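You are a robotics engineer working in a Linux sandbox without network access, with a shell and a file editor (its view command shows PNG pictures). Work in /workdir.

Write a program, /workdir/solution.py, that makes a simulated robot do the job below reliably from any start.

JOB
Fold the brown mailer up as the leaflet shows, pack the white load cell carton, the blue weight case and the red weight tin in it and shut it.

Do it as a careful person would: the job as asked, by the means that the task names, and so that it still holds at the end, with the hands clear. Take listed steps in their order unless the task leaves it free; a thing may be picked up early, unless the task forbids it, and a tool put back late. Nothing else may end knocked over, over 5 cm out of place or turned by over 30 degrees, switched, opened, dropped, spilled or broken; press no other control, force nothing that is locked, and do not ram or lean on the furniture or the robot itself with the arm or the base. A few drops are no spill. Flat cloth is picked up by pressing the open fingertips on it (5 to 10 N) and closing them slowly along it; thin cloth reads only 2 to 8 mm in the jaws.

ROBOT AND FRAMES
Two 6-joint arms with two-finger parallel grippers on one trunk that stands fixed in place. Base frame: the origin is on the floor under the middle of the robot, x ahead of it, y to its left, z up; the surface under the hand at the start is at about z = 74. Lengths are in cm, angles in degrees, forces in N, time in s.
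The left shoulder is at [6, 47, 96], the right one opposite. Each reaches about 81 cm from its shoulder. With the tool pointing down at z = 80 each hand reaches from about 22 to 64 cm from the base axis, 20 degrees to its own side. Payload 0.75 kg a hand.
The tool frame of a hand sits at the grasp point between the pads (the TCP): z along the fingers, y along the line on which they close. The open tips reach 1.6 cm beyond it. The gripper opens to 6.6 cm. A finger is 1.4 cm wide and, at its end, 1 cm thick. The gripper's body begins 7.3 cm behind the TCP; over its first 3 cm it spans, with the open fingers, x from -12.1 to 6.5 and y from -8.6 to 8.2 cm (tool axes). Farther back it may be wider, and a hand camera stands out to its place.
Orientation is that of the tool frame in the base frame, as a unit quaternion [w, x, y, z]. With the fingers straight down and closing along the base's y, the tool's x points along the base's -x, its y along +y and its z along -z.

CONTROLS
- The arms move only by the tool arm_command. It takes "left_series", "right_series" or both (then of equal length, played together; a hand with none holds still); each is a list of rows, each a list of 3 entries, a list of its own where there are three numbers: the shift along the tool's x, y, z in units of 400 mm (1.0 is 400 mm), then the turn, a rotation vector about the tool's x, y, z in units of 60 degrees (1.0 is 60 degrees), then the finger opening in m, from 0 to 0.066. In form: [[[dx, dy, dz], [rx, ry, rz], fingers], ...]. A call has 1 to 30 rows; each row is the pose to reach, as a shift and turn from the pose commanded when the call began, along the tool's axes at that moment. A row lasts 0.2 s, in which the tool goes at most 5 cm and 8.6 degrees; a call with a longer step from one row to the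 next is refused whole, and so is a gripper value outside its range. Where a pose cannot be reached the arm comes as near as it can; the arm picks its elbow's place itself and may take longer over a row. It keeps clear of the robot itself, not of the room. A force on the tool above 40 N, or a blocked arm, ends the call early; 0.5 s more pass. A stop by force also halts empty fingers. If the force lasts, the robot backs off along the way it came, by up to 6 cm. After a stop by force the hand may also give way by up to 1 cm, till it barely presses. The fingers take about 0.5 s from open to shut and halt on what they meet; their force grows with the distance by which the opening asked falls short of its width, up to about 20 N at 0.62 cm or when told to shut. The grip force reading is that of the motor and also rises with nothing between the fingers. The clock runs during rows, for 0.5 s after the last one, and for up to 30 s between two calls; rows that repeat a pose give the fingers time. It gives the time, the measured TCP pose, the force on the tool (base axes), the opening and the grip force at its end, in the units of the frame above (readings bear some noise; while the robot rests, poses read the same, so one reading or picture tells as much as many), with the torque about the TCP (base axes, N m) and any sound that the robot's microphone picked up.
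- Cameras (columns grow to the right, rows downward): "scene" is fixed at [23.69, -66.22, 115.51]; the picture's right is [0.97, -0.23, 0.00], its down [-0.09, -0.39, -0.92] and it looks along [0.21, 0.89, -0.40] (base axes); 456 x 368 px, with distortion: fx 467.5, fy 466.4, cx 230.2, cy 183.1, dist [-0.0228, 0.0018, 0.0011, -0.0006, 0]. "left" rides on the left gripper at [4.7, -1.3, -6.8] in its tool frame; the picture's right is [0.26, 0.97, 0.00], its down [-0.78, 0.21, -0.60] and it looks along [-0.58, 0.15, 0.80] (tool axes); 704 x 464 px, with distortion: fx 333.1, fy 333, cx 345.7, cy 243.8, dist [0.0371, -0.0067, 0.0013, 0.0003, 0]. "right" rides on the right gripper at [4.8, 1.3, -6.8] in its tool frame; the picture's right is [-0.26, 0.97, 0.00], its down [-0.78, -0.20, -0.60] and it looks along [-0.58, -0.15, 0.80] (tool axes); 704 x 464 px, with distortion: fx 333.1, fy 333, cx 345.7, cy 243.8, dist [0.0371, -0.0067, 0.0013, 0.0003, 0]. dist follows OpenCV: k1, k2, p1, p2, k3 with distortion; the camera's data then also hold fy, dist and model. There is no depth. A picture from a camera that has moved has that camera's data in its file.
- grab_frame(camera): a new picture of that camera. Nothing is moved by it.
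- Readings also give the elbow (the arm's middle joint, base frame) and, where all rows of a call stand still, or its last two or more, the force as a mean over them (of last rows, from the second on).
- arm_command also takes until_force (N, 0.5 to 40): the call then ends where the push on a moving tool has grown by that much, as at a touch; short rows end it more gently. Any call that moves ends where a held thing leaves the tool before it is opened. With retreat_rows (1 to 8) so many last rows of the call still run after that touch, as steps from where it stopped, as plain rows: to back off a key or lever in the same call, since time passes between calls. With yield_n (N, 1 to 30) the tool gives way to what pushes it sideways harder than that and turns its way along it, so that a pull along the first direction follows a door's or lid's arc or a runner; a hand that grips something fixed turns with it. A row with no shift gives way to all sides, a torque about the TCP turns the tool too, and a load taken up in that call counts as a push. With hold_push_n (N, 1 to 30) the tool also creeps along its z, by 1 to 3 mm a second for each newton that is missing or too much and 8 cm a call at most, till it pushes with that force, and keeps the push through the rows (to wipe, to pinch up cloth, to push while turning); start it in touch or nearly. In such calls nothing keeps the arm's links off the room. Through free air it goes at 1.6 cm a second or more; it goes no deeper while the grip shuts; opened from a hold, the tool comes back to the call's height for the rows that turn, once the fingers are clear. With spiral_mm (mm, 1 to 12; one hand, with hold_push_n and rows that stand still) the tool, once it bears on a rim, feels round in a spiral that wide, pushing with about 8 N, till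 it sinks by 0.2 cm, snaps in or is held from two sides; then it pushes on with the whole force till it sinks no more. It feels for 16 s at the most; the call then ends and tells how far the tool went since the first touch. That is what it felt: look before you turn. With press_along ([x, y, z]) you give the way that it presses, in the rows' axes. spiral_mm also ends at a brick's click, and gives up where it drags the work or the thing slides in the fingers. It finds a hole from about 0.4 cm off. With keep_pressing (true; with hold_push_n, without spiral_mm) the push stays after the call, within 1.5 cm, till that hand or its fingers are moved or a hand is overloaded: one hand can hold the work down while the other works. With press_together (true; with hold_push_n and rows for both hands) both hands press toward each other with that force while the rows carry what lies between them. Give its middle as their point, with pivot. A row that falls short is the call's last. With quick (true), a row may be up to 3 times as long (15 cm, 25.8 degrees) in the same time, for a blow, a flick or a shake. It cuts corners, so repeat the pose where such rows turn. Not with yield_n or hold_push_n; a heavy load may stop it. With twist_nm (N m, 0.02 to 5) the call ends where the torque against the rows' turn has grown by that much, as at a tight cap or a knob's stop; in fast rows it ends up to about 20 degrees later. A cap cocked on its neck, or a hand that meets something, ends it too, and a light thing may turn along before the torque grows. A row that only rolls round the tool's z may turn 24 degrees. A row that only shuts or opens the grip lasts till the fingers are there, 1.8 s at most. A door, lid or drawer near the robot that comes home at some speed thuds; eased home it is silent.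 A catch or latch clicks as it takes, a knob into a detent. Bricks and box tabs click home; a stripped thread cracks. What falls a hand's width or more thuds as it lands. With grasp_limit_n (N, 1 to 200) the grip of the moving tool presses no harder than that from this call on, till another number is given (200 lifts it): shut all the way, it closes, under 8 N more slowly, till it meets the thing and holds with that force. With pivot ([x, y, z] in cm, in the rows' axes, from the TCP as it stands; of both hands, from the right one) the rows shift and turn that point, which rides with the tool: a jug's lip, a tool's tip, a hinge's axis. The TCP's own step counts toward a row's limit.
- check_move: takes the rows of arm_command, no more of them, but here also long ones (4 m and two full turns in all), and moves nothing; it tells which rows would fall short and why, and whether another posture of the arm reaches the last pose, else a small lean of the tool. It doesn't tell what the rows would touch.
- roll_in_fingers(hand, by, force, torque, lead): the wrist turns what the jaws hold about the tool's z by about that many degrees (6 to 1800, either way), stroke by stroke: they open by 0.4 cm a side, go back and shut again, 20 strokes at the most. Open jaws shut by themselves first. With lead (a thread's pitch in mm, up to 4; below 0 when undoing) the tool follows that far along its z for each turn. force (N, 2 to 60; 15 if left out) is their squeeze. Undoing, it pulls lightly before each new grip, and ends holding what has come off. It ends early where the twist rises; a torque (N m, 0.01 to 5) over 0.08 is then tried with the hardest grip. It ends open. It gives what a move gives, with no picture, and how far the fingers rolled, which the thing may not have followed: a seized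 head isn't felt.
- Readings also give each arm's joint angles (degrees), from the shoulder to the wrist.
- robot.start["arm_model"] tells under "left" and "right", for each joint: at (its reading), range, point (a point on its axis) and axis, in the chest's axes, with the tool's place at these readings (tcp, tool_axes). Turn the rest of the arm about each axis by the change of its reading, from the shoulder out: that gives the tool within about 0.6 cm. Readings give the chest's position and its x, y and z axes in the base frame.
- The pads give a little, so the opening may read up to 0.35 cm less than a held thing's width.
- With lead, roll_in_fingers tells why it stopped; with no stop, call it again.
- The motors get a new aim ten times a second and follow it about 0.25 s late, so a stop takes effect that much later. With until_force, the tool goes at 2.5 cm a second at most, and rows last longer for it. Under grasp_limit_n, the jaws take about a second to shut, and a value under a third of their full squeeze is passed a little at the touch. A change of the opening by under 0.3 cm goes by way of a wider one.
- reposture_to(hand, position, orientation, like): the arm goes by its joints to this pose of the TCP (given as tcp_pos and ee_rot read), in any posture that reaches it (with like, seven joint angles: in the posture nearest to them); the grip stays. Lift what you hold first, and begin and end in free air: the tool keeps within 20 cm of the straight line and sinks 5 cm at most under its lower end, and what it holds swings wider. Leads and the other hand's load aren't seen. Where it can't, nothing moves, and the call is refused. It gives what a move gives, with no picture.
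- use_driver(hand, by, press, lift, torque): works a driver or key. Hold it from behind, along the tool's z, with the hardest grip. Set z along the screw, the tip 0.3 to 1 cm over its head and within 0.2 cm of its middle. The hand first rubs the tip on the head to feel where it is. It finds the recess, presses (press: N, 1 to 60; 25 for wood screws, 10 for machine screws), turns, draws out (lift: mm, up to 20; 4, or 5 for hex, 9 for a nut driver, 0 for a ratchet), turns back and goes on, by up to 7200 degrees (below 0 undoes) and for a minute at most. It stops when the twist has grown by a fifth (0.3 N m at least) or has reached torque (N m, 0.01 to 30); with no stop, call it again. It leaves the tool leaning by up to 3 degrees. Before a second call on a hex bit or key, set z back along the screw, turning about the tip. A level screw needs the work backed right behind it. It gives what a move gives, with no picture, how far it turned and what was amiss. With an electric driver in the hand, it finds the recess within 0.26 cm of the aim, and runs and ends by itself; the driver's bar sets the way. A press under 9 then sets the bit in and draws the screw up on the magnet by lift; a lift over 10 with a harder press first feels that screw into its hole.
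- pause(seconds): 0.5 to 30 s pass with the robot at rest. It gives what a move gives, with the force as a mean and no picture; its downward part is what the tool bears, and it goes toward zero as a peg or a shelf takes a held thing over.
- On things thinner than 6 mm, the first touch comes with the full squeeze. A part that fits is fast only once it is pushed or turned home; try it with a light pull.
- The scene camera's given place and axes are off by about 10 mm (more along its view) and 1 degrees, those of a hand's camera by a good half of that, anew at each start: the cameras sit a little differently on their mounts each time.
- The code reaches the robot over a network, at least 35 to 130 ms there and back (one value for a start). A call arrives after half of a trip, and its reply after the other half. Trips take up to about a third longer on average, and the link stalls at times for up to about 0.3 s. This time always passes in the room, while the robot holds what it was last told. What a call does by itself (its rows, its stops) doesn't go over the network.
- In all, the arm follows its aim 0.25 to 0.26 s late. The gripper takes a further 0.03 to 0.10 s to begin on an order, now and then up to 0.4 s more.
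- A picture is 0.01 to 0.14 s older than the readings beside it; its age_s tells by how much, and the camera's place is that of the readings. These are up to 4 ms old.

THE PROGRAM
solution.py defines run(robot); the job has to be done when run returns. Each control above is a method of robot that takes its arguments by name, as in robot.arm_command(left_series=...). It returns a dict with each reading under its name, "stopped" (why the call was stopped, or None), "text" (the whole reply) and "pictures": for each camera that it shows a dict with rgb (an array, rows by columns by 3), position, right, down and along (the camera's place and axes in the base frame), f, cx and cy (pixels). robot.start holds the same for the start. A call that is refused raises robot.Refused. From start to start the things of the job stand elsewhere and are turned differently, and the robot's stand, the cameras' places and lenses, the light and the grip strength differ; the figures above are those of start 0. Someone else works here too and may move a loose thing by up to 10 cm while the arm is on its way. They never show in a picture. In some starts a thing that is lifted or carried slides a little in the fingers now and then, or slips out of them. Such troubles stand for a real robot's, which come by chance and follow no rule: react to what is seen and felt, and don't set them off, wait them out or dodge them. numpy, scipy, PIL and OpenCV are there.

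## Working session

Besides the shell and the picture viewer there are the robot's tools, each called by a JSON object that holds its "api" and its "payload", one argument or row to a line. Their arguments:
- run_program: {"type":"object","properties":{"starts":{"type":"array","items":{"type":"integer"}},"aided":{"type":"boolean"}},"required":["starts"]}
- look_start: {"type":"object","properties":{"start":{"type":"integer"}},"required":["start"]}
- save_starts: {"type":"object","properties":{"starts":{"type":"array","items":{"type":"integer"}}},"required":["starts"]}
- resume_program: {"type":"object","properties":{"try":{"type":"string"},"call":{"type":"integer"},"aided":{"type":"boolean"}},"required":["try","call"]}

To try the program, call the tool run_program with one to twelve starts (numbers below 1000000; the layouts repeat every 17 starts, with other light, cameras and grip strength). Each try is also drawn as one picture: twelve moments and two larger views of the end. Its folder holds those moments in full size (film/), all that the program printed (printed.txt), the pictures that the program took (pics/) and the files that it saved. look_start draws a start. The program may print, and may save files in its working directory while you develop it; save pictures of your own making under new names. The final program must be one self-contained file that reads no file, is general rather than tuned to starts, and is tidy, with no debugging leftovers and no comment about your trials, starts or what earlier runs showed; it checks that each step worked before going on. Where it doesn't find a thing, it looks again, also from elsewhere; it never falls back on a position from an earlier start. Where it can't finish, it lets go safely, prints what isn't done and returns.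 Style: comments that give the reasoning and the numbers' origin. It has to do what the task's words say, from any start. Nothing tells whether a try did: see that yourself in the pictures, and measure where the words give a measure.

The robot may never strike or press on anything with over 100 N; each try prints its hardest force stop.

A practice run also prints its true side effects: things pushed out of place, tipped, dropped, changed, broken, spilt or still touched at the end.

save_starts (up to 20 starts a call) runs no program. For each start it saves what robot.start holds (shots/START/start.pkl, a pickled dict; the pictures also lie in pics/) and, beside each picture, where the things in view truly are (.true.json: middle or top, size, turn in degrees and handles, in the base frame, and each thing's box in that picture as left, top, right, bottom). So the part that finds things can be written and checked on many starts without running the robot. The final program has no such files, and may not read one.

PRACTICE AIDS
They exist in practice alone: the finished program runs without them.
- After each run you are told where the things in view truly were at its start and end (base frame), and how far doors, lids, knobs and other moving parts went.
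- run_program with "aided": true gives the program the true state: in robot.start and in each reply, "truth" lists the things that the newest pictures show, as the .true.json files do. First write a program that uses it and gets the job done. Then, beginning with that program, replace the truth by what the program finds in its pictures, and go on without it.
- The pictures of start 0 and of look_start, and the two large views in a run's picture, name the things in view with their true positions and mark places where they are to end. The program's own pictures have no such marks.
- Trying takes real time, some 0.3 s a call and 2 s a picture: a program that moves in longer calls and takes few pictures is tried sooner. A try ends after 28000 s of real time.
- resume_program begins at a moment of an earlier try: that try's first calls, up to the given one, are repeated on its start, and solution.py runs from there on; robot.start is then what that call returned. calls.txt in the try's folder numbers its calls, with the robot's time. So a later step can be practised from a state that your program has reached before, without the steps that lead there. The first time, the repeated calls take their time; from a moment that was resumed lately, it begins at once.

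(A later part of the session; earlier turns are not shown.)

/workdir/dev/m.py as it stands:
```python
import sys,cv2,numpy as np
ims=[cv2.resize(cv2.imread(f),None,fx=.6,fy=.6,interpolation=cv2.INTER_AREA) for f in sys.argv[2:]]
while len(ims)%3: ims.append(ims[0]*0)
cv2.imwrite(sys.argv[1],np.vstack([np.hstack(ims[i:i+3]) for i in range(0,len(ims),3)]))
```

{"api": "run_program", "payload": {
  "starts": [139,140,141,142,143,144,145,146,147,148]
}}

```text
start 139: the program ran to its end; ended at 1569 s after 650 calls; force stops 0; side effects: none; picture: runs/074_start139/film.png
truly, at the start (base frame, cm): brown mailer middle [48.9, 13.7, 74.1], turned 34.0 degrees; white load cell carton middle [55.8, -3.9, 74.8], turned -131.0 degrees; brown mailer inside top [48.6, 14.0, 74.3], turned 34.0 degrees; blue weight case middle [42.9, -12.8, 74.8], turned -116.0 degrees; red weight tin middle [50.7, -19.6, 74.8], turned 115.0 degrees; brown mailer left back ear middle [35.1, 14.6, 74.1], turned to 0.0 degrees (shut 90.0, open 0.0); brown mailer left wall top middle [36.4, 5.4, 74.1], turned to 0.0 degrees (shut 90.0, open 0.0); brown mailer left outer wall middle [39.1, 7.2, 74.1], turned to -0.0 degrees (shut 90.0, open 0.0); brown mailer left inner wall middle [33.7, 3.6, 74.1], turned to 0.0 degrees (shut 90.0, open 0.0); brown mailer left lid wing middle [31.2, 22.4, 74.1], turned to 0.0 degrees (shut 90.0, open 0.0); brown mailer back wall middle [44.1, 20.8, 74.1], turned to -0.0 degrees (shut 90.0, open 0.0); brown mailer lid middle [39.5, 27.8, 74.1], turned to -0.0 degrees (shut 90.0, open 0.0); brown mailer left front ear middle [44.4, 0.6, 74.1], turned to -0.0 degrees (shut 90.0, open 0.0); blue spacer middle [41.5, -29.0, 74.6],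 turned -86.0 degrees; brown mailer front wall middle [53.6, 6.6, 74.1], turned to 0.0 degrees (shut 90.0, open 0.0); brown mailer tuck flap middle [35.0, 34.5, 74.1], turned to -0.0 degrees (shut 90.0, open 0.0)
truly, at the end (base frame, cm): brown mailer middle [35.8, 2.2, 74.1], turned -83.0 degrees; white load cell carton middle [35.6, 6.0, 75.1], turned 7.0 degrees; red weight tin middle [33.6, -1.2, 75.1], turned 148.0 degrees; bar load cell middle [34.0, -33.5, 76.5], turned -90.0 degrees; blue spacer middle [41.5, -37.5, 74.6], turned -95.0 degrees; balance base middle [41.5, -57.0, 76.8], turned -90.0 degrees; thumb nut middle [49.0, -37.0, 74.7], turned 0.0 degrees; blue spacer middle [41.5, -29.0, 74.6], turned -86.0 degrees; thumb nut middle [49.0, -29.0, 74.7], turned 0.0 degrees; pan pad middle [56.5, -41.5, 74.9], turned -90.0 degrees; pan pad middle [57.1, -46.5, 74.9], turned -90.0 degrees; pan pad middle [56.5, -51.5, 74.9], turned -90.0 degrees; bubble level middle [56.5, -35.5, 74.8], turned -90.0 degrees; pan pad middle [57.1, -56.5, 74.9], turned -90.0 degrees; overload stop middle [56.5, -29.0, 74.6], turned -90.0 degrees; brown mailer left wall top middle [34.8, 10.6, 80.0], turned to 86.1 degrees (shut 90.0, open 0.0)
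truly, parts that move: brown mailer left back ear turns from 90 (shut) to 0 (open) degrees: 0 at the start, -78.8 to 147.4 on the way, 89.5 at the end; brown mailer left wall top turns from 90 (shut) to 0 (open) degrees: 0 at the start, -0.1 to 98 on the way, 86.1 at the end; brown mailer left outer wall turns from 90 (shut) to 0 (open) degrees: -0 at the start, -0 to 90.5 on the way, 89.5 at the end; brown mailer left inner wall turns from 90 (shut) to 0 (open) degrees: 0 at the start, 0 to 109.8 on the way, 93.2 at the end; brown mailer left lid wing turns from 90 (shut) to 0 (open) degrees: 0 at the start, -5 to 118.7 on the way, 88.9 at the end; brown mailer back wall turns from 90 (shut) to 0 (open) degrees: -0 at the start, -0.1 to 161 on the way, 88.6 at the end; brown mailer lid turns from 90 (shut) to 0 (open) degrees: -0 at the start, -89 to 93.9 on the way, 93.8 at the end; brown mailer left front ear turns from 90 (shut) to 0 (open) degrees: -0 at the start, -19.4 to 152.8 on the way, 89.5 at the end
The mailer is folded, packed and shut.

start 140: the program ran to its end; ended at 1558 s after 628 calls; force stops 0; side effects: none; picture: runs/074_start140/film.png
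truly, at the start (base frame, cm): brown mailer middle [34.8, 8.3, 74.1], turned -77.0 degrees; white load cell carton middle [52.6, -9.3, 74.8], turned 161.0 degrees; brown mailer inside top [35.2, 8.4, 74.3], turned -77.0 degrees; blue weight case middle [61.7, -8.8, 74.8], turned 97.0 degrees; red weight tin middle [54.4, -17.0, 74.8], turned -71.0 degrees; brown mailer right inner wall middle [38.9, -9.4, 74.1], turned to 0.0 degrees (shut 90.0, open 0.0); brown mailer right wall top middle [38.2, -6.3, 74.1], turned to 0.0 degrees (shut 90.0, open 0.0); brown mailer left outer wall middle [32.1, 19.8, 74.1], turned to -0.0 degrees (shut 90.0, open 0.0); blue spacer middle [36.5, -29.0, 74.6], turned -86.0 degrees; thumb nut middle [44.0, -29.0, 74.7], turned 0.0 degrees; brown mailer left wall top middle [31.4, 22.9, 74.1], turned to 0.0 degrees (shut 90.0, open 0.0); brown mailer left front ear middle [24.1, 17.1, 74.1], turned to -0.0 degrees (shut 90.0, open 0.0); brown mailer right outer wall middle [37.5, -3.1, 74.1], turned to -0.0 degrees (shut 90.0, open 0.0); brown mailer left back ear middle [40.5, 20.9, 74.1], turned to 0.0 degrees (shut 90.0, open 0.0); brown mailer front wall middle [26.5, 6.4, 74.1], turned to 0.0 degrees (shut 90.0, open 0.0); brown mailer left inner wall middle [30.6, 26.0, 74.1], turned to 0.0 degrees (shut 90.0, open 0.0)
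truly, at the end (base frame, cm): brown mailer middle [35.6, 1.6, 74.1], turned -84.0 degrees; blue spacer middle [36.5, -37.5, 74.6], turned -95.0 degrees; bar load cell middle [29.0, -33.5, 76.5], turned -90.0 degrees; balance base middle [36.5, -57.0, 76.8], turned -90.0 degrees; thumb nut middle [44.0, -37.0, 74.7], turned 0.0 degrees; blue spacer middle [36.5, -29.0, 74.6], turned -86.0 degrees; pan pad middle [51.5, -41.5, 74.9], turned -90.0 degrees; pan pad middle [52.1, -46.5, 74.9], turned -90.0 degrees; pan pad middle [51.5, -51.5, 74.9], turned -90.0 degrees; thumb nut middle [44.0, -29.0, 74.7], turned 0.0 degrees; bubble level middle [51.5, -35.5, 74.8], turned -90.0 degrees; pan pad middle [52.1, -56.5, 74.9], turned -90.0 degrees; overload stop middle [51.5, -29.0, 74.6], turned -90.0 degrees; display module middle [52.0, -64.8, 75.1], turned -90.0 degrees; brown mailer left wall top middle [34.8, 10.0, 80.0], turned to 84.2 degrees (shut 90.0, open 0.0); brown mailer left outer wall middle [34.7, 10.4, 77.1], turned to 89.5 degrees (shut 90.0, open 0.0)
truly, parts that move: brown mailer right inner wall turns from 90 (shut) to 0 (open) degrees: 0 at the start, 0 to 100.9 on the way, 91.9 at the end; brown mailer right wall top turns from 90 (shut) to 0 (open) degrees: 0 at the start, 0 to 99.5 on the way, 87.3 at the end; brown mailer left outer wall turns from 90 (shut) to 0 (open) degrees: -0 at the start, -0 to 90.5 on the way, 89.5 at the end; brown mailer left wall top turns from 90 (shut) to 0 (open) degrees: 0 at the start, 0 to 98.5 on the way, 84.2 at the end; brown mailer left front ear turns from 90 (shut) to 0 (open) degrees: -0 at the start, -23.9 to 148.6 on the way, 89.5 at the end; brown mailer right outer wall turns from 90 (shut) to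 0 (open) degrees: -0 at the start, -0 to 90.4 on the way, 89.5 at the end; brown mailer left back ear turns from 90 (shut) to 0 (open) degrees: 0 at the start, -78.9 to 151.7 on the way, 89.5 at the end; brown mailer front wall turns from 90 (shut) to 0 (open) degrees: 0 at the start, 0 to 146.7 on the way, 86.6 at the end
The mailer is folded, packed and shut.

start 141: the program ran to its end; ended at 1602 s after 647 calls; force stops 0; side effects: none; picture: runs/074_start141/film.png
truly, at the start (base frame, cm): brown mailer middle [38.0, 24.2, 74.1], turned -110.0 degrees; white load cell carton middle [47.0, -15.4, 74.8], turned 141.0 degrees; brown mailer inside top [38.3, 24.1, 74.3], turned -110.0 degrees; blue weight case middle [48.2, -4.0, 74.8], turned 142.0 degrees; red weight tin middle [59.6, -2.2, 74.8], turned -97.0 degrees; brown mailer right inner wall middle [31.7, 7.2, 74.1], turned to 0.0 degrees (shut 90.0, open 0.0); blue spacer middle [41.5, -24.0, 74.6], turned -86.0 degrees; brown mailer right wall top middle [32.8, 10.2, 74.1], turned to 0.0 degrees (shut 90.0, open 0.0); brown mailer right back ear middle [42.1, 11.0, 74.1], turned to 0.0 degrees (shut 90.0, open 0.0); bar load cell middle [34.0, -28.5, 76.5], turned -90.0 degrees; brown mailer right outer wall middle [33.9, 13.2, 74.1], turned to -0.0 degrees (shut 90.0, open 0.0); brown mailer front wall middle [30.0, 27.2, 74.1], turned to 0.0 degrees (shut 90.0, open 0.0); brown mailer back wall middle [46.0, 21.3, 74.1], turned to -0.0 degrees (shut 90.0, open 0.0); thumb nut middle [49.0, -24.0, 74.7], turned 0.0 degrees; brown mailer right front ear middle [26.3, 16.8, 74.1], turned to -0.0 degrees (shut 90.0, open 0.0); brown mailer right lid wing middle [50.6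, 9.2, 74.1], turned to 0.0 degrees (shut 90.0, open 0.0)
truly, at the end (base frame, cm): brown mailer middle [35.4, 1.7, 74.1], turned -81.0 degrees; balance base middle [41.5, -52.0, 76.8], turned -90.0 degrees; blue spacer middle [41.5, -32.5, 74.6], turned -95.0 degrees; bar load cell middle [34.0, -28.5, 76.5], turned -90.0 degrees; thumb nut middle [49.0, -32.0, 74.7], turned 0.0 degrees; pan pad middle [56.5, -46.5, 74.9], turned -90.0 degrees; blue spacer middle [41.5, -24.0, 74.6], turned -86.0 degrees; pan pad middle [57.1, -41.5, 74.9], turned -90.0 degrees; pan pad middle [57.1, -51.5, 74.9], turned -90.0 degrees; pan pad middle [56.5, -36.5, 74.9], turned -90.0 degrees; thumb nut middle [49.0, -24.0, 74.7], turned 0.0 degrees; display module middle [57.0, -59.8, 75.1], turned -90.0 degrees; bubble level middle [56.5, -30.5, 74.8], turned -90.0 degrees; pan carrier middle [37.5, -74.5, 74.8], turned -85.0 degrees; brown mailer left wall top middle [34.1, 10.1, 80.0], turned to 87.7 degrees (shut 90.0, open 0.0); overload stop middle [56.5, -24.0, 74.6], turned -90.0 degrees
truly, parts that move: brown mailer right inner wall turns from 90 (shut) to 0 (open) degrees: 0 at the start, 0 to 110.5 on the way, 93.8 at the end; brown mailer right wall top turns from 90 (shut) to 0 (open) degrees: 0 at the start, 0 to 99 on the way, 85.5 at the end; brown mailer right back ear turns from 90 (shut) to 0 (open) degrees: 0 at the start, -78.7 to 150.4 on the way, 89.5 at the end; brown mailer right outer wall turns from 90 (shut) to 0 (open) degrees: -0 at the start, -0 to 90.4 on the way, 89.5 at the end; brown mailer front wall turns from 90 (shut) to 0 (open) degrees: 0 at the start, 0 to 145.9 on the way, 86 at the end; brown mailer back wall turns from 90 (shut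) to 0 (open) degrees: -0 at the start, -0.1 to 161 on the way, 90.6 at the end; brown mailer right front ear turns from 90 (shut) to 0 (open) degrees: -0 at the start, -22 to 148.9 on the way, 89.5 at the end; brown mailer right lid wing turns from 90 (shut) to 0 (open) degrees: 0 at the start, 0 to 125.7 on the way, 88.9 at the end
While trying to move the blue weight case aside: the blue weight case has moved.
The red weight tin slipped out of the fingers; looking for it.
The mailer is folded, packed and shut.

start 142: the program ran to its end; ended at 1601 s after 641 calls; force stops 0; side effects: none; picture: runs/074_start142/film.png
truly, at the start (base frame, cm): brown mailer middle [41.3, 27.8, 74.1], turned -99.0 degrees; white load cell carton middle [38.4, -5.5, 74.8], turned -169.0 degrees; brown mailer inside top [41.7, 27.7, 74.3], turned -99.0 degrees; blue weight case middle [56.5, -18.6, 74.8], turned -163.0 degrees; red weight tin middle [47.7, -8.2, 74.8], turned 42.0 degrees; brown mailer back wall middle [49.8, 26.5, 74.1], turned to -0.0 degrees (shut 90.0, open 0.0); brown mailer front wall middle [32.9, 29.1, 74.1], turned to 0.0 degrees (shut 90.0, open 0.0); brown mailer left outer wall middle [43.1, 39.4, 74.1], turned to -0.0 degrees (shut 90.0, open 0.0); brown mailer left back ear middle [51.3, 37.4, 74.1], turned to 0.0 degrees (shut 90.0, open 0.0); brown mailer right outer wall middle [39.6, 16.2, 74.1], turned to -0.0 degrees (shut 90.0, open 0.0); brown mailer right back ear middle [48.0, 15.7, 74.1], turned to 0.0 degrees (shut 90.0, open 0.0); brown mailer left wall top middle [43.5, 42.6, 74.1], turned to 0.0 degrees (shut 90.0, open 0.0); brown mailer left front ear middle [34.6, 39.9, 74.1], turned to -0.0 degrees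 (shut 90.0, open 0.0); brown mailer lid middle [58.1, 25.3, 74.1], turned to -0.0 degrees (shut 90.0, open 0.0); brown mailer right front ear middle [31.3, 18.2, 74.1], turned to -0.0 degrees (shut 90.0, open 0.0); brown mailer right wall top middle [39.1, 13.0, 74.1], turned to 0.0 degrees (shut 90.0, open 0.0)
truly, at the end (base frame, cm): brown mailer middle [36.5, 2.7, 74.1], turned -85.0 degrees; balance base middle [41.5, -52.0, 76.8], turned -90.0 degrees; blue spacer middle [41.5, -32.5, 74.6], turned -95.0 degrees; bar load cell middle [34.0, -28.5, 76.5], turned -90.0 degrees; thumb nut middle [49.0, -32.0, 74.7], turned 0.0 degrees; pan pad middle [56.5, -46.5, 74.9], turned -90.0 degrees; blue spacer middle [41.5, -24.0, 74.6], turned -86.0 degrees; pan pad middle [57.1, -41.5, 74.9], turned -90.0 degrees; pan pad middle [57.1, -51.5, 74.9], turned -90.0 degrees; pan pad middle [56.5, -36.5, 74.9], turned -90.0 degrees; thumb nut middle [49.0, -24.0, 74.7], turned 0.0 degrees; display module middle [57.0, -59.8, 75.1], turned -90.0 degrees; bubble level middle [56.5, -30.5, 74.8], turned -90.0 degrees; pan carrier middle [37.5, -74.5, 74.8], turned -85.0 degrees; brown mailer left wall top middle [35.8, 11.2, 80.0], turned to 86.2 degrees (shut 90.0, open 0.0); overload stop middle [56.5, -24.0, 74.6], turned -90.0 degrees
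truly, parts that move: brown mailer back wall turns from 90 (shut) to 0 (open) degrees: -0 at the start, -0.1 to 161.3 on the way, 88.4 at the end; brown mailer front wall turns from 90 (shut) to 0 (open) degrees: 0 at the start, 0 to 146.6 on the way, 86.8 at the end; brown mailer left outer wall turns from 90 (shut) to 0 (open) degrees: -0 at the start, -0.1 to 90.5 on the way, 89.5 at the end; brown mailer left back ear turns from 90 (shut) to 0 (open) degrees: 0 at the start, -78.9 to 150.2 on the way, 89.5 at the end; brown mailer right outer wall turns from 90 (shut) to 0 (open) degrees: -0 at the start, -0 to 90.5 on the way, 89.5 at the end; brown mailer right back ear turns from 90 (shut) to 0 (open) degrees: 0 at the start, -78.9 to 148.2 on the way, 89.5 at the end; brown mailer left wall top turns from 90 (shut) to 0 (open) degrees: 0 at the start, 0 to 98.1 on the way, 86.2 at the end; brown mailer left front ear turns from 90 (shut) to 0 (open) degrees: -0 at the start, -23.9 to 147.2 on the way, 89.5 at the end
While trying to find the flat blank: stopped in row 10 (left hand): the arm was blocked; the commanded pose is now the measured one.
The mailer is folded, packed and shut.

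start 143: the program ran to its end; ended at 1642 s after 656 calls; force stops 0; side effects: none; picture: runs/074_start143/film.png
truly, at the start (base frame, cm): brown mailer middle [35.1, 13.4, 74.1], turned -73.0 degrees; white load cell carton middle [52.7, -11.6, 74.8], turned -56.0 degrees; brown mailer inside top [35.5, 13.5, 74.3], turned -73.0 degrees; blue weight case middle [42.5, -13.5, 74.8], turned -100.0 degrees; red weight tin middle [32.3, -15.6, 74.8], turned 47.0 degrees; brown mailer right inner wall middle [40.5, -3.9, 74.1], turned to 0.0 degrees (shut 90.0, open 0.0); brown mailer right front ear middle [30.3, 0.4, 74.1], turned to -0.0 degrees (shut 90.0, open 0.0); brown mailer right wall top middle [39.6, -0.9, 74.1], turned to 0.0 degrees (shut 90.0, open 0.0); brown mailer right outer wall middle [38.6, 2.2, 74.1], turned to -0.0 degrees (shut 90.0, open 0.0); brown mailer front wall middle [27.0, 10.9, 74.1], turned to 0.0 degrees (shut 90.0, open 0.0); brown mailer left front ear middle [23.8, 21.4, 74.1], turned to -0.0 degrees (shut 90.0, open 0.0); blue spacer middle [36.5, -29.0, 74.6], turned -86.0 degrees; brown mailer left outer wall middle [31.6, 24.6, 74.1], turned to -0.0 degrees (shut 90.0, open 0.0); brown mailer right back ear middle [46.4, 5.5, 74.1], turned to 0.0 degrees (shut 90.0, open 0.0); thumb nut middle [44.0, -29.0, 74.7], turned 0.0 degrees; brown mailer left wall top middle [30.6, 27.7, 74.1], turned to 0.0 degrees (shut 90.0, open 0.0)
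truly, at the end (base frame, cm): brown mailer middle [35.8, 1.4, 74.1], turned -83.0 degrees; blue spacer middle [36.5, -37.5, 74.6], turned -95.0 degrees; balance base middle [36.5, -57.0, 76.8], turned -90.0 degrees; bar load cell middle [29.0, -33.5, 76.5], turned -90.0 degrees; thumb nut middle [44.0, -37.0, 74.7], turned 0.0 degrees; blue spacer middle [36.5, -29.0, 74.6], turned -86.0 degrees; pan pad middle [51.5, -41.5, 74.9], turned -90.0 degrees; pan pad middle [52.1, -46.5, 74.9], turned -90.0 degrees; pan pad middle [51.5, -51.5, 74.9], turned -90.0 degrees; thumb nut middle [44.0, -29.0, 74.7], turned 0.0 degrees; bubble level middle [51.5, -35.5, 74.8], turned -90.0 degrees; pan pad middle [52.1, -56.5, 74.9], turned -90.0 degrees; overload stop middle [51.5, -29.0, 74.6], turned -90.0 degrees; display module middle [52.0, -64.8, 75.1], turned -90.0 degrees; brown mailer left wall top middle [34.8, 9.9, 80.0], turned to 83.5 degrees (shut 90.0, open 0.0); brown mailer left outer wall middle [34.8, 10.2, 77.1], turned to 89.5 degrees (shut 90.0, open 0.0)
truly, parts that move: brown mailer right inner wall turns from 90 (shut) to 0 (open) degrees: 0 at the start, 0 to 109.7 on the way, 94.4 at the end; brown mailer right front ear turns from 90 (shut) to 0 (open) degrees: -0 at the start, -23 to 149.7 on the way, 89.5 at the end; brown mailer right wall top turns from 90 (shut) to 0 (open) degrees: 0 at the start, 0 to 99.4 on the way, 84.8 at the end; brown mailer right outer wall turns from 90 (shut) to 0 (open) degrees: -0 at the start, -0 to 90.5 on the way, 89.5 at the end; brown mailer front wall turns from 90 (shut) to 0 (open) degrees: 0 at the start, 0 to 146.3 on the way, 86.6 at the end; brown mailer left front ear turns from 90 (shut) to 0 (open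) degrees: -0 at the start, -23 to 136.8 on the way, 89.5 at the end; brown mailer left outer wall turns from 90 (shut) to 0 (open) degrees: -0 at the start, -0 to 90.5 on the way, 89.5 at the end; brown mailer right back ear turns from 90 (shut) to 0 (open) degrees: 0 at the start, -78.9 to 140.7 on the way, 89.5 at the end
The mailer is folded, packed and shut.

start 144: the program ran to its end; ended at 1518 s after 604 calls; force stops 0; side effects: none; picture: runs/074_start144/film.png
truly, at the start (base frame, cm): brown mailer middle [36.3, 14.8, 74.1], turned -90.0 degrees; white load cell carton middle [52.0, -7.1, 74.8], turned 78.0 degrees; brown mailer inside top [36.7, 14.8, 74.3], turned -90.0 degrees; blue weight case middle [37.6, -11.0, 74.8], turned -64.0 degrees; red weight tin middle [53.2, -17.3, 74.8], turned -48.0 degrees; brown mailer left outer wall middle [36.3, 26.6, 74.1], turned to -0.0 degrees (shut 90.0, open 0.0); brown mailer back wall middle [44.8, 14.8, 74.1], turned to -0.0 degrees (shut 90.0, open 0.0); brown mailer left back ear middle [44.7, 25.7, 74.1], turned to 0.0 degrees (shut 90.0, open 0.0); brown mailer front wall middle [27.7, 14.8, 74.1], turned to -0.0 degrees (shut 90.0, open 0.0); brown mailer left wall top middle [36.3, 29.8, 74.1], turned to 0.0 degrees (shut 90.0, open 0.0); brown mailer left front ear middle [27.9, 25.8, 74.1], turned to -0.0 degrees (shut 90.0, open 0.0); brown mailer left inner wall middle [36.4, 33.0, 74.1], turned to 0.0 degrees (shut 90.0, open 0.0); brown mailer right outer wall middle [36.2, 3.0, 74.1], turned to -0.0 degrees (shut 90.0, open 0.0); brown mailer lid middle [53.2, 14.7, 74.1], turned to -0.0 degrees (shut 90.0, open 0.0); brown mailer right back ear middle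 [44.6, 3.8, 74.1], turned to 0.0 degrees (shut 90.0, open 0.0); brown mailer left lid wing middle [53.3, 24.5, 74.1], turned to 0.0 degrees (shut 90.0, open 0.0)
truly, at the end (base frame, cm): brown mailer middle [35.2, 2.5, 74.1], turned -83.0 degrees; balance base middle [41.5, -52.0, 76.8], turned -90.0 degrees; blue spacer middle [41.5, -32.5, 74.6], turned -95.0 degrees; bar load cell middle [34.0, -28.5, 76.5], turned -90.0 degrees; thumb nut middle [49.0, -32.0, 74.7], turned 0.0 degrees; pan pad middle [56.5, -46.5, 74.9], turned -90.0 degrees; blue spacer middle [41.5, -24.0, 74.6], turned -86.0 degrees; pan pad middle [57.1, -41.5, 74.9], turned -90.0 degrees; pan pad middle [57.1, -51.5, 74.9], turned -90.0 degrees; pan pad middle [56.5, -36.5, 74.9], turned -90.0 degrees; thumb nut middle [49.0, -24.0, 74.7], turned 0.0 degrees; display module middle [57.0, -59.8, 75.1], turned -90.0 degrees; bubble level middle [56.5, -30.5, 74.8], turned -90.0 degrees; pan carrier middle [37.5, -74.5, 74.8], turned -85.0 degrees; brown mailer left wall top middle [34.2, 11.0, 80.0], turned to 84.1 degrees (shut 90.0, open 0.0); overload stop middle [56.5, -24.0, 74.6], turned -90.0 degrees
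truly, parts that move: brown mailer left outer wall turns from 90 (shut) to 0 (open) degrees: -0 at the start, -0 to 90.5 on the way, 89.5 at the end; brown mailer back wall turns from 90 (shut) to 0 (open) degrees: -0 at the start, -0.1 to 161.2 on the way, 88.7 at the end; brown mailer left back ear turns from 90 (shut) to 0 (open) degrees: 0 at the start, -78.9 to 148.5 on the way, 89.5 at the end; brown mailer front wall turns from 90 (shut) to 0 (open) degrees: -0 at the start, -0 to 145.6 on the way, 86.6 at the end; brown mailer left wall top turns from 90 (shut) to 0 (open) degrees: 0 at the start, 0 to 98.4 on the way, 84.1 at the end; brown mailer left front ear turns from 90 (shut) to 0 (open) degrees: -0 at the start, -21 to 147.5 on the way, 89.5 at the end; brown mailer left inner wall turns from 90 (shut) to 0 (open) degrees: 0 at the start, 0 to 110.2 on the way, 95.1 at the end; brown mailer right outer wall turns from 90 (shut) to 0 (open) degrees: -0 at the start, -0 to 90.4 on the way, 89.5 at the end
The mailer is folded, packed and shut.

start 145: the program ran to its end; ended at 1630 s after 668 calls; force stops 0; side effects: none; picture: runs/074_start145/film.png
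truly, at the start (base frame, cm): brown mailer middle [38.0, 18.9, 74.1], turned -76.0 degrees; white load cell carton middle [56.6, -9.0, 74.8], turned -165.0 degrees; brown mailer inside top [38.4, 19.0, 74.3], turned -76.0 degrees; blue weight case middle [31.1, -8.8, 74.8], turned 108.0 degrees; red weight tin middle [48.3, -20.7, 74.8], turned -133.0 degrees; pan carrier middle [32.5, -79.5, 74.8], turned -85.0 degrees; balance base middle [36.5, -57.0, 76.8], turned -90.0 degrees; brown mailer front wall middle [29.8, 16.9, 74.1], turned to 0.0 degrees (shut 90.0, open 0.0); brown mailer right front ear middle [32.4, 6.2, 74.1], turned to -0.0 degrees (shut 90.0, open 0.0); display module middle [52.0, -64.8, 75.1], turned -90.0 degrees; round pan middle [49.0, -80.5, 75.3], turned 0.0 degrees; brown mailer right outer wall middle [40.8, 7.4, 74.1], turned to -0.0 degrees (shut 90.0, open 0.0); brown mailer right wall top middle [41.6, 4.3, 74.1], turned to 0.0 degrees (shut 90.0, open 0.0); brown mailer left front ear middle [27.3, 27.6, 74.1], turned to -0.0 degrees (shut 90.0, open 0.0); brown mailer right inner wall middle [42.3, 1.2, 74.1], turned to 0.0 degrees (shut 90.0, open 0.0); brown mailer left outer wall middle [35.3, 30.3, 74.1], turned to -0.0 degrees (shut 90.0, open 0.0)
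truly, at the end (base frame, cm): brown mailer middle [35.8, 2.5, 74.1], turned -85.0 degrees; blue spacer middle [36.5, -37.5, 74.6], turned -95.0 degrees; balance base middle [36.5, -57.0, 76.8], turned -90.0 degrees; bar load cell middle [29.0, -33.5, 76.5], turned -90.0 degrees; thumb nut middle [44.0, -37.0, 74.7], turned 0.0 degrees; blue spacer middle [36.5, -29.0, 74.6], turned -86.0 degrees; pan pad middle [51.5, -41.5, 74.9], turned -90.0 degrees; pan pad middle [52.1, -46.5, 74.9], turned -90.0 degrees; pan pad middle [51.5, -51.5, 74.9], turned -90.0 degrees; thumb nut middle [44.0, -29.0, 74.7], turned 0.0 degrees; bubble level middle [51.5, -35.5, 74.8], turned -90.0 degrees; pan pad middle [52.1, -56.5, 74.9], turned -90.0 degrees; overload stop middle [51.5, -29.0, 74.6], turned -90.0 degrees; display module middle [52.0, -64.8, 75.1], turned -90.0 degrees; brown mailer left wall top middle [35.1, 11.0, 80.0], turned to 86.1 degrees (shut 90.0, open 0.0); brown mailer left outer wall middle [35.1, 11.3, 77.1], turned to 89.5 degrees (shut 90.0, open 0.0)
truly, parts that move: brown mailer front wall turns from 90 (shut) to 0 (open) degrees: 0 at the start, 0 to 146.1 on the way, 87 at the end; brown mailer right front ear turns from 90 (shut) to 0 (open) degrees: -0 at the start, -22.5 to 147.9 on the way, 89.5 at the end; brown mailer right outer wall turns from 90 (shut) to 0 (open) degrees: -0 at the start, -0 to 90.5 on the way, 89.5 at the end; brown mailer right wall top turns from 90 (shut) to 0 (open) degrees: 0 at the start, 0 to 99.6 on the way, 85 at the end; brown mailer left front ear turns from 90 (shut) to 0 (open) degrees: -0 at the start, -22.5 to 150.4 on the way, 89.5 at the end; brown mailer right inner wall turns from 90 (shut) to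 0 (open) degrees: 0 at the start, -0.1 to 110.1 on the way, 94.3 at the end; brown mailer left outer wall turns from 90 (shut) to 0 (open) degrees: -0 at the start, -0 to 90.5 on the way, 89.5 at the end; brown mailer back wall turns from 90 (shut) to 0 (open) degrees: -0 at the start, -0.1 to 161 on the way, 89.1 at the end
While trying to move the blue weight case aside: the blue weight case has moved.
The mailer is folded, packed and shut.

start 146: the program ran to its end; ended at 1570 s after 646 calls; force stops 0; side effects: none; picture: runs/074_start146/film.png
truly, at the start (base frame, cm): brown mailer middle [39.3, 18.3, 74.1], turned -147.0 degrees; white load cell carton middle [56.7, -13.1, 74.8], turned -17.0 degrees; brown mailer inside top [39.5, 18.0, 74.3], turned -147.0 degrees; blue weight case middle [43.9, -14.2, 74.8], turned -169.0 degrees; red weight tin middle [35.3, -10.7, 74.8], turned -28.0 degrees; brown mailer back wall middle [44.0, 11.1, 74.1], turned to -0.0 degrees (shut 90.0, open 0.0); brown mailer right outer wall middle [29.5, 11.9, 74.1], turned to -0.0 degrees (shut 90.0, open 0.0); brown mailer front wall middle [34.7, 25.5, 74.1], turned to 0.0 degrees (shut 90.0, open 0.0); brown mailer right back ear middle [34.7, 5.3, 74.1], turned to 0.0 degrees (shut 90.0, open 0.0); brown mailer right wall top middle [26.7, 10.1, 74.1], turned to 0.0 degrees (shut 90.0, open 0.0); brown mailer left outer wall middle [49.2, 24.7, 74.1], turned to -0.0 degrees (shut 90.0, open 0.0); brown mailer right front ear middle [25.5, 19.4, 74.1], turned to -0.0 degrees (shut 90.0, open 0.0); brown mailer left back ear middle [53.1, 17.3, 74.1], turned to 0.0 degrees (shut 90.0, open 0.0); brown mailer lid middle [48.6, 4.1, 74.1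], turned to -0.0 degrees (shut 90.0, open 0.0); brown mailer right inner wall middle [24.1, 8.4, 74.1], turned to 0.0 degrees (shut 90.0, open 0.0); brown mailer left front ear middle [43.9, 31.4, 74.1], turned to -0.0 degrees (shut 90.0, open 0.0)
truly, at the end (base frame, cm): brown mailer middle [35.8, 1.9, 74.1], turned -85.0 degrees; blue spacer middle [36.5, -37.5, 74.6], turned -95.0 degrees; bar load cell middle [29.0, -33.5, 76.5], turned -90.0 degrees; balance base middle [36.5, -57.0, 76.8], turned -90.0 degrees; thumb nut middle [44.0, -37.0, 74.7], turned 0.0 degrees; blue spacer middle [36.5, -29.0, 74.6], turned -86.0 degrees; pan pad middle [51.5, -41.5, 74.9], turned -90.0 degrees; pan pad middle [52.1, -46.5, 74.9], turned -90.0 degrees; pan pad middle [51.5, -51.5, 74.9], turned -90.0 degrees; thumb nut middle [44.0, -29.0, 74.7], turned 0.0 degrees; bubble level middle [51.5, -35.5, 74.8], turned -90.0 degrees; pan pad middle [52.1, -56.5, 74.9], turned -90.0 degrees; overload stop middle [51.5, -29.0, 74.6], turned -90.0 degrees; display module middle [52.0, -64.8, 75.1], turned -90.0 degrees; brown mailer left wall top middle [35.0, 10.4, 80.0], turned to 86.9 degrees (shut 90.0, open 0.0); brown mailer left outer wall middle [34.9, 10.7, 77.1], turned to 89.5 degrees (shut 90.0, open 0.0)
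truly, parts that move: brown mailer back wall turns from 90 (shut) to 0 (open) degrees: -0 at the start, -0.1 to 161.5 on the way, 89.2 at the end; brown mailer right outer wall turns from 90 (shut) to 0 (open) degrees: -0 at the start, -0 to 90.5 on the way, 89.5 at the end; brown mailer front wall turns from 90 (shut) to 0 (open) degrees: 0 at the start, 0 to 146.8 on the way, 87.4 at the end; brown mailer right back ear turns from 90 (shut) to 0 (open) degrees: 0 at the start, -78.9 to 144.4 on the way, 89.5 at the end; brown mailer right wall top turns from 90 (shut) to 0 (open) degrees: 0 at the start, 0 to 98.7 on the way, 87.2 at the end; brown mailer left outer wall turns from 90 (shut) to 0 (open) degrees: -0 at the start, -0 to 90.5 on the way, 89.5 at the end; brown mailer right front ear turns from 90 (shut) to 0 (open) degrees: -0 at the start, -24.2 to 149.6 on the way, 89.5 at the end; brown mailer left back ear turns from 90 (shut) to 0 (open) degrees: 0 at the start, -78.9 to 151.6 on the way, 89.5 at the end
The mailer is folded, packed and shut.

start 147: the program ran to its end; ended at 1555 s after 624 calls; force stops 0; side effects: none; picture: runs/074_start147/film.png
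truly, at the start (base frame, cm): brown mailer middle [33.1, 29.1, 74.1], turned -66.0 degrees; white load cell carton middle [32.6, 1.2, 74.8], turned 22.0 degrees; brown mailer inside top [33.5, 29.3, 74.3], turned -66.0 degrees; blue weight case middle [56.2, 10.6, 74.8], turned -21.0 degrees; red weight tin middle [43.2, -10.6, 74.8], turned 70.0 degrees; brown mailer right inner wall middle [40.5, 12.5, 74.1], turned to 0.0 degrees (shut 90.0, open 0.0); blue spacer middle [36.5, -19.0, 74.6], turned -86.0 degrees; brown mailer right wall top middle [39.2, 15.4, 74.1], turned to 0.0 degrees (shut 90.0, open 0.0); brown mailer right front ear middle [29.9, 15.7, 74.1], turned to -0.0 degrees (shut 90.0, open 0.0); thumb nut middle [44.0, -19.0, 74.7], turned 0.0 degrees; brown mailer back wall middle [41.0, 32.6, 74.1], turned to -0.0 degrees (shut 90.0, open 0.0); brown mailer left back ear middle [36.4, 42.6, 74.1], turned to 0.0 degrees (shut 90.0, open 0.0); brown mailer right outer wall middle [37.9, 18.4, 74.1], turned to -0.0 degrees (shut 90.0, open 0.0); brown mailer left outer wall middle [28.4, 39.9, 74.1], turned to -0.0 degrees (shut 90.0, open 0.0); brown mailer lid middle [48.7, 35.9, 74.1], turned to -0.0 degrees (shut 90.0, open 0.0); bar load cell middle [29.0, -23.5, 76.5], turned -90.0 degrees
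truly, at the end (base frame, cm): balance base middle [36.5, -47.0, 76.8], turned -90.0 degrees; pan pad middle [51.5, -41.5, 74.9], turned -90.0 degrees; blue spacer middle [36.5, -27.5, 74.6], turned -95.0 degrees; pan pad middle [52.1, -46.5, 74.9], turned -90.0 degrees; display module middle [52.0, -54.8, 75.1], turned -90.0 degrees; pan pad middle [52.1, -36.5, 74.9], turned -90.0 degrees; bar load cell middle [29.0, -23.5, 76.5], turned -90.0 degrees; pan pad middle [51.5, -31.5, 74.9], turned -90.0 degrees; pan carrier middle [32.5, -69.5, 74.8], turned -85.0 degrees; blue spacer middle [36.5, -19.0, 74.6], turned -86.0 degrees; bubble level middle [51.5, -25.5, 74.8], turned -90.0 degrees; thumb nut middle [44.0, -19.0, 74.7], turned 0.0 degrees; round pan middle [49.0, -70.5, 75.3], turned 0.0 degrees; brown mailer left wall top middle [33.9, 10.7, 80.0], turned to 84.7 degrees (shut 90.0, open 0.0); balance leaflet middle [70.4, -47.0, 87.3], turned -90.0 degrees; brown mailer left back ear middle [37.1, 11.3, 77.0], turned to 89.5 degrees (shut 90.0, open 0.0)
truly, parts that move: brown mailer right inner wall turns from 90 (shut) to 0 (open) degrees: 0 at the start, 0 to 108 on the way, 94.9 at the end; brown mailer right wall top turns from 90 (shut) to 0 (open) degrees: 0 at the start, 0 to 99.1 on the way, 84.3 at the end; brown mailer right front ear turns from 90 (shut) to 0 (open) degrees: -0 at the start, -25.6 to 149 on the way, 89.5 at the end; brown mailer back wall turns from 90 (shut) to 0 (open) degrees: -0 at the start, -0.1 to 160.7 on the way, 87.9 at the end; brown mailer left back ear turns from 90 (shut) to 0 (open) degrees: 0 at the start, -77.8 to 151.2 on the way, 89.5 at the end; brown mailer right outer wall turns from 90 (shut) to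 0 (open) degrees: -0 at the start, -0 to 90.5 on the way, 89.5 at the end; brown mailer left outer wall turns from 90 (shut) to 0 (open) degrees: -0 at the start, -0 to 90.5 on the way, 89.5 at the end; brown mailer lid turns from 90 (shut) to 0 (open) degrees: -0 at the start, -89.5 to 94.6 on the way, 94.5 at the end
The mailer is folded, packed and shut.

start 148: the program ran to its end; ended at 1197 s after 530 calls; force stops 0; side effects: none; picture: runs/074_start148/film.png
truly, at the start (base frame, cm): brown mailer middle [35.0, 32.6, 74.1], turned -122.0 degrees; white load cell carton middle [47.3, -9.5, 74.8], turned 36.0 degrees; brown mailer inside top [35.4, 32.4, 74.3], turned -122.0 degrees; blue weight case middle [28.9, -9.1, 74.8], turned 147.0 degrees; red weight tin middle [37.0, 0.9, 74.8], turned -141.0 degrees; blue spacer middle [36.5, -19.0, 74.6], turned -86.0 degrees; thumb nut middle [44.0, -19.0, 74.7], turned 0.0 degrees; brown mailer right lid wing middle [44.2, 15.2, 74.1], turned to 0.0 degrees (shut 90.0, open 0.0); brown mailer front wall middle [27.8, 37.2, 74.1], turned to 0.0 degrees (shut 90.0, open 0.0); brown mailer right back ear middle [36.3, 18.8, 74.1], turned to 0.0 degrees (shut 90.0, open 0.0); brown mailer left outer wall middle [41.3, 42.5, 74.1], turned to -0.0 degrees (shut 90.0, open 0.0); brown mailer left front ear middle [33.8, 46.4, 74.1], turned to -0.0 degrees (shut 90.0, open 0.0); brown mailer right inner wall middle [25.4, 17.2, 74.1], turned to 0.0 degrees (shut 90.0, open 0.0); bar load cell middle [29.0, -23.5, 76.5], turned -90.0 degrees; brown mailer left wall top middle [43.0, 45.3, 74.1], turned to 0.0 degrees (shut 90.0, open 0.0); brown mailer back wall middle [42.3, 28.0,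 74.1], turned to -0.0 degrees (shut 90.0, open 0.0)
truly, at the end (base frame, cm): brown mailer middle [40.3, 14.7, 74.1], turned -95.0 degrees; white load cell carton middle [56.3, -22.9, 74.8], turned 90.0 degrees; brown mailer inside top [40.7, 14.7, 74.3], turned -95.0 degrees; blue weight case middle [57.7, 42.0, 74.8], turned -120.0 degrees; red weight tin middle [29.2, 53.8, 74.8], turned -65.0 degrees; balance base middle [36.5, -47.0, 76.8], turned -90.0 degrees; brown mailer left inner wall middle [42.0, 32.8, 74.2], turned to -0.1 degrees (shut 90.0, open 0.0); pan pad middle [51.5, -41.5, 74.9], turned -90.0 degrees; blue spacer middle [36.5, -27.5, 74.6], turned -95.0 degrees; pan pad middle [52.1, -46.5, 74.9], turned -90.0 degrees; brown mailer left front ear middle [37.8, 23.9, 77.0], turned to 82.0 degrees (shut 90.0, open 0.0); brown mailer left wall top middle [41.7, 29.7, 74.2], turned to 0.1 degrees (shut 90.0, open 0.0); brown mailer left lid wing middle [51.5, 23.5, 83.5], turned to 9.0 degrees (shut 90.0, open 0.0); display module middle [52.0, -54.8, 75.1], turned -90.0 degrees; pan pad middle [52.1, -36.5, 74.9], turned -90.0 degrees; thumb nut middle [44.0, -27.0, 74.7], turned 0.0 degrees
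truly, parts that move: brown mailer right lid wing turns from 90 (shut) to 0 (open) degrees: 0 at the start, 0 to 0.5 on the way, 0.2 at the end; brown mailer front wall turns from 90 (shut) to 0 (open) degrees: 0 at the start, 0 to 145.3 on the way, 87.1 at the end; brown mailer right back ear turns from 90 (shut) to 0 (open) degrees: 0 at the start, -72.1 to 150.6 on the way, 89.1 at the end; brown mailer left outer wall turns from 90 (shut) to 0 (open) degrees: -0 at the start, -0 to 0.2 on the way, 0.1 at the end; brown mailer left front ear turns from 90 (shut) to 0 (open) degrees: -0 at the start, -8.6 to 146.3 on the way, 82 at the end; brown mailer right inner wall turns from 90 (shut) to 0 (open) degrees: 0 at the start, 0 to 27.6 on the way, 11.4 at the end; brown mailer left wall top turns from 90 (shut) to 0 (open) degrees: 0 at the start, 0 to 0.3 on the way, 0.1 at the end; brown mailer back wall turns from 90 (shut) to 0 (open) degrees: -0 at the start, -0.1 to 159 on the way, 86.1 at the end
While trying to lock the right wall: the right flap has slipped off the finger.
While trying to lock the right wall: the right wall does not roll in.
While trying to lock the right wall: the right hand cannot reach that far.
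While trying to lock the right wall: the right hand cannot reach that far.
Stopped: could not lock the right wall. Not done: lock the side walls, move the box, pack the three things, crease the lid's flaps, get the wings in, shut the lid.
```

```bash
cd /workdir; P=runs/074_start148/pics; ls $P/*.png | sed 's/.*\///; s/.png//' | awk -F_ '$1>380' | tr '\n' ' '; python dev/m.py /tmp/a.png $(ls $P/*.png | awk -F'/' '{split($NF,a,"_"); if (a[1]>380) print}' | head -12)
```

```text
390_right 407_right 410_right 446_right 452_left 460_right 497_right 505_right 507_right 510_right 512_right 519_right 521_right 541_right 543_right 551_right 553_right 570_right 578_right 581_right 583_right 585_right 
```

View /tmp/a.png

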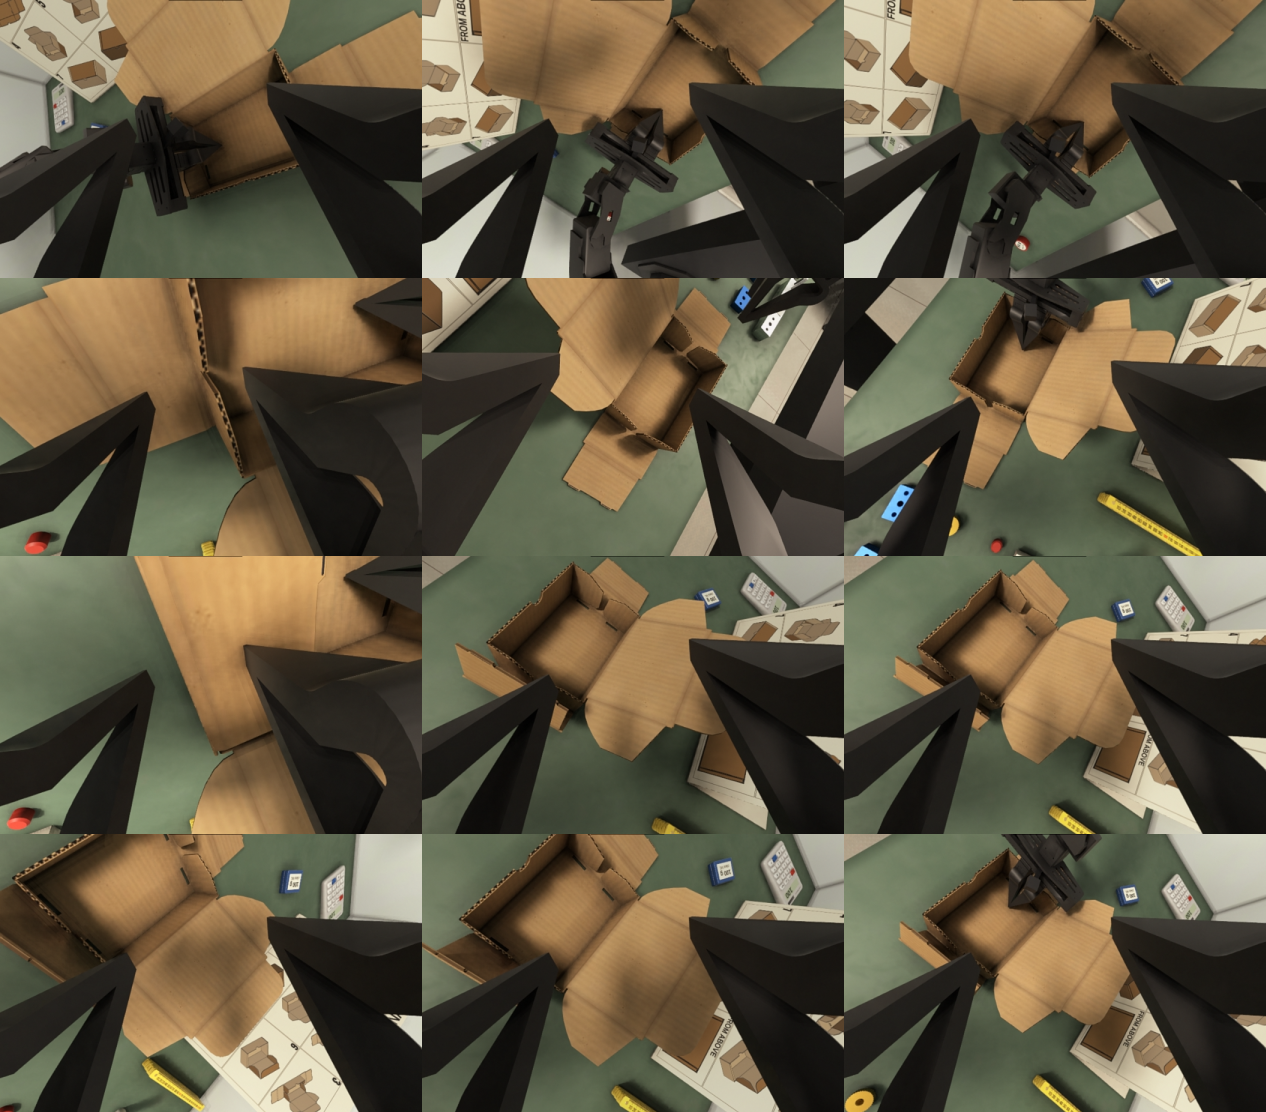

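```bash
cd /workdir; ls; wc -l src/*.py; cat src/[0-9]*.py | diff - solution.py && echo same; ls runs | tail -30
```

```text
dev
pics
runs
shots
solution.py
src
start0
   112 src/10_maths.py
   223 src/20_arm.py
   105 src/30_mailer.py
   104 src/40_space.py
   394 src/50_vision.py
   134 src/55_table.py
   271 src/60_worker.py
   207 src/70_carry.py
   413 src/80_fold.py
   170 src/85_lid.py
   171 src/90_job.py
  2304 total
same
070_start114
070_start115
070_start116
070_start117
070_start118
071_start119
071_start120
071_start121
071_start122
071_start123
071_start124
071_start125
071_start129
071_start130
071_start131
072_start130
072_start131
072_start137
072_start138
073_start138
074_start139
074_start140
074_start141
074_start142
074_start143
074_start144
074_start145
074_start146
074_start147
074_start148
```

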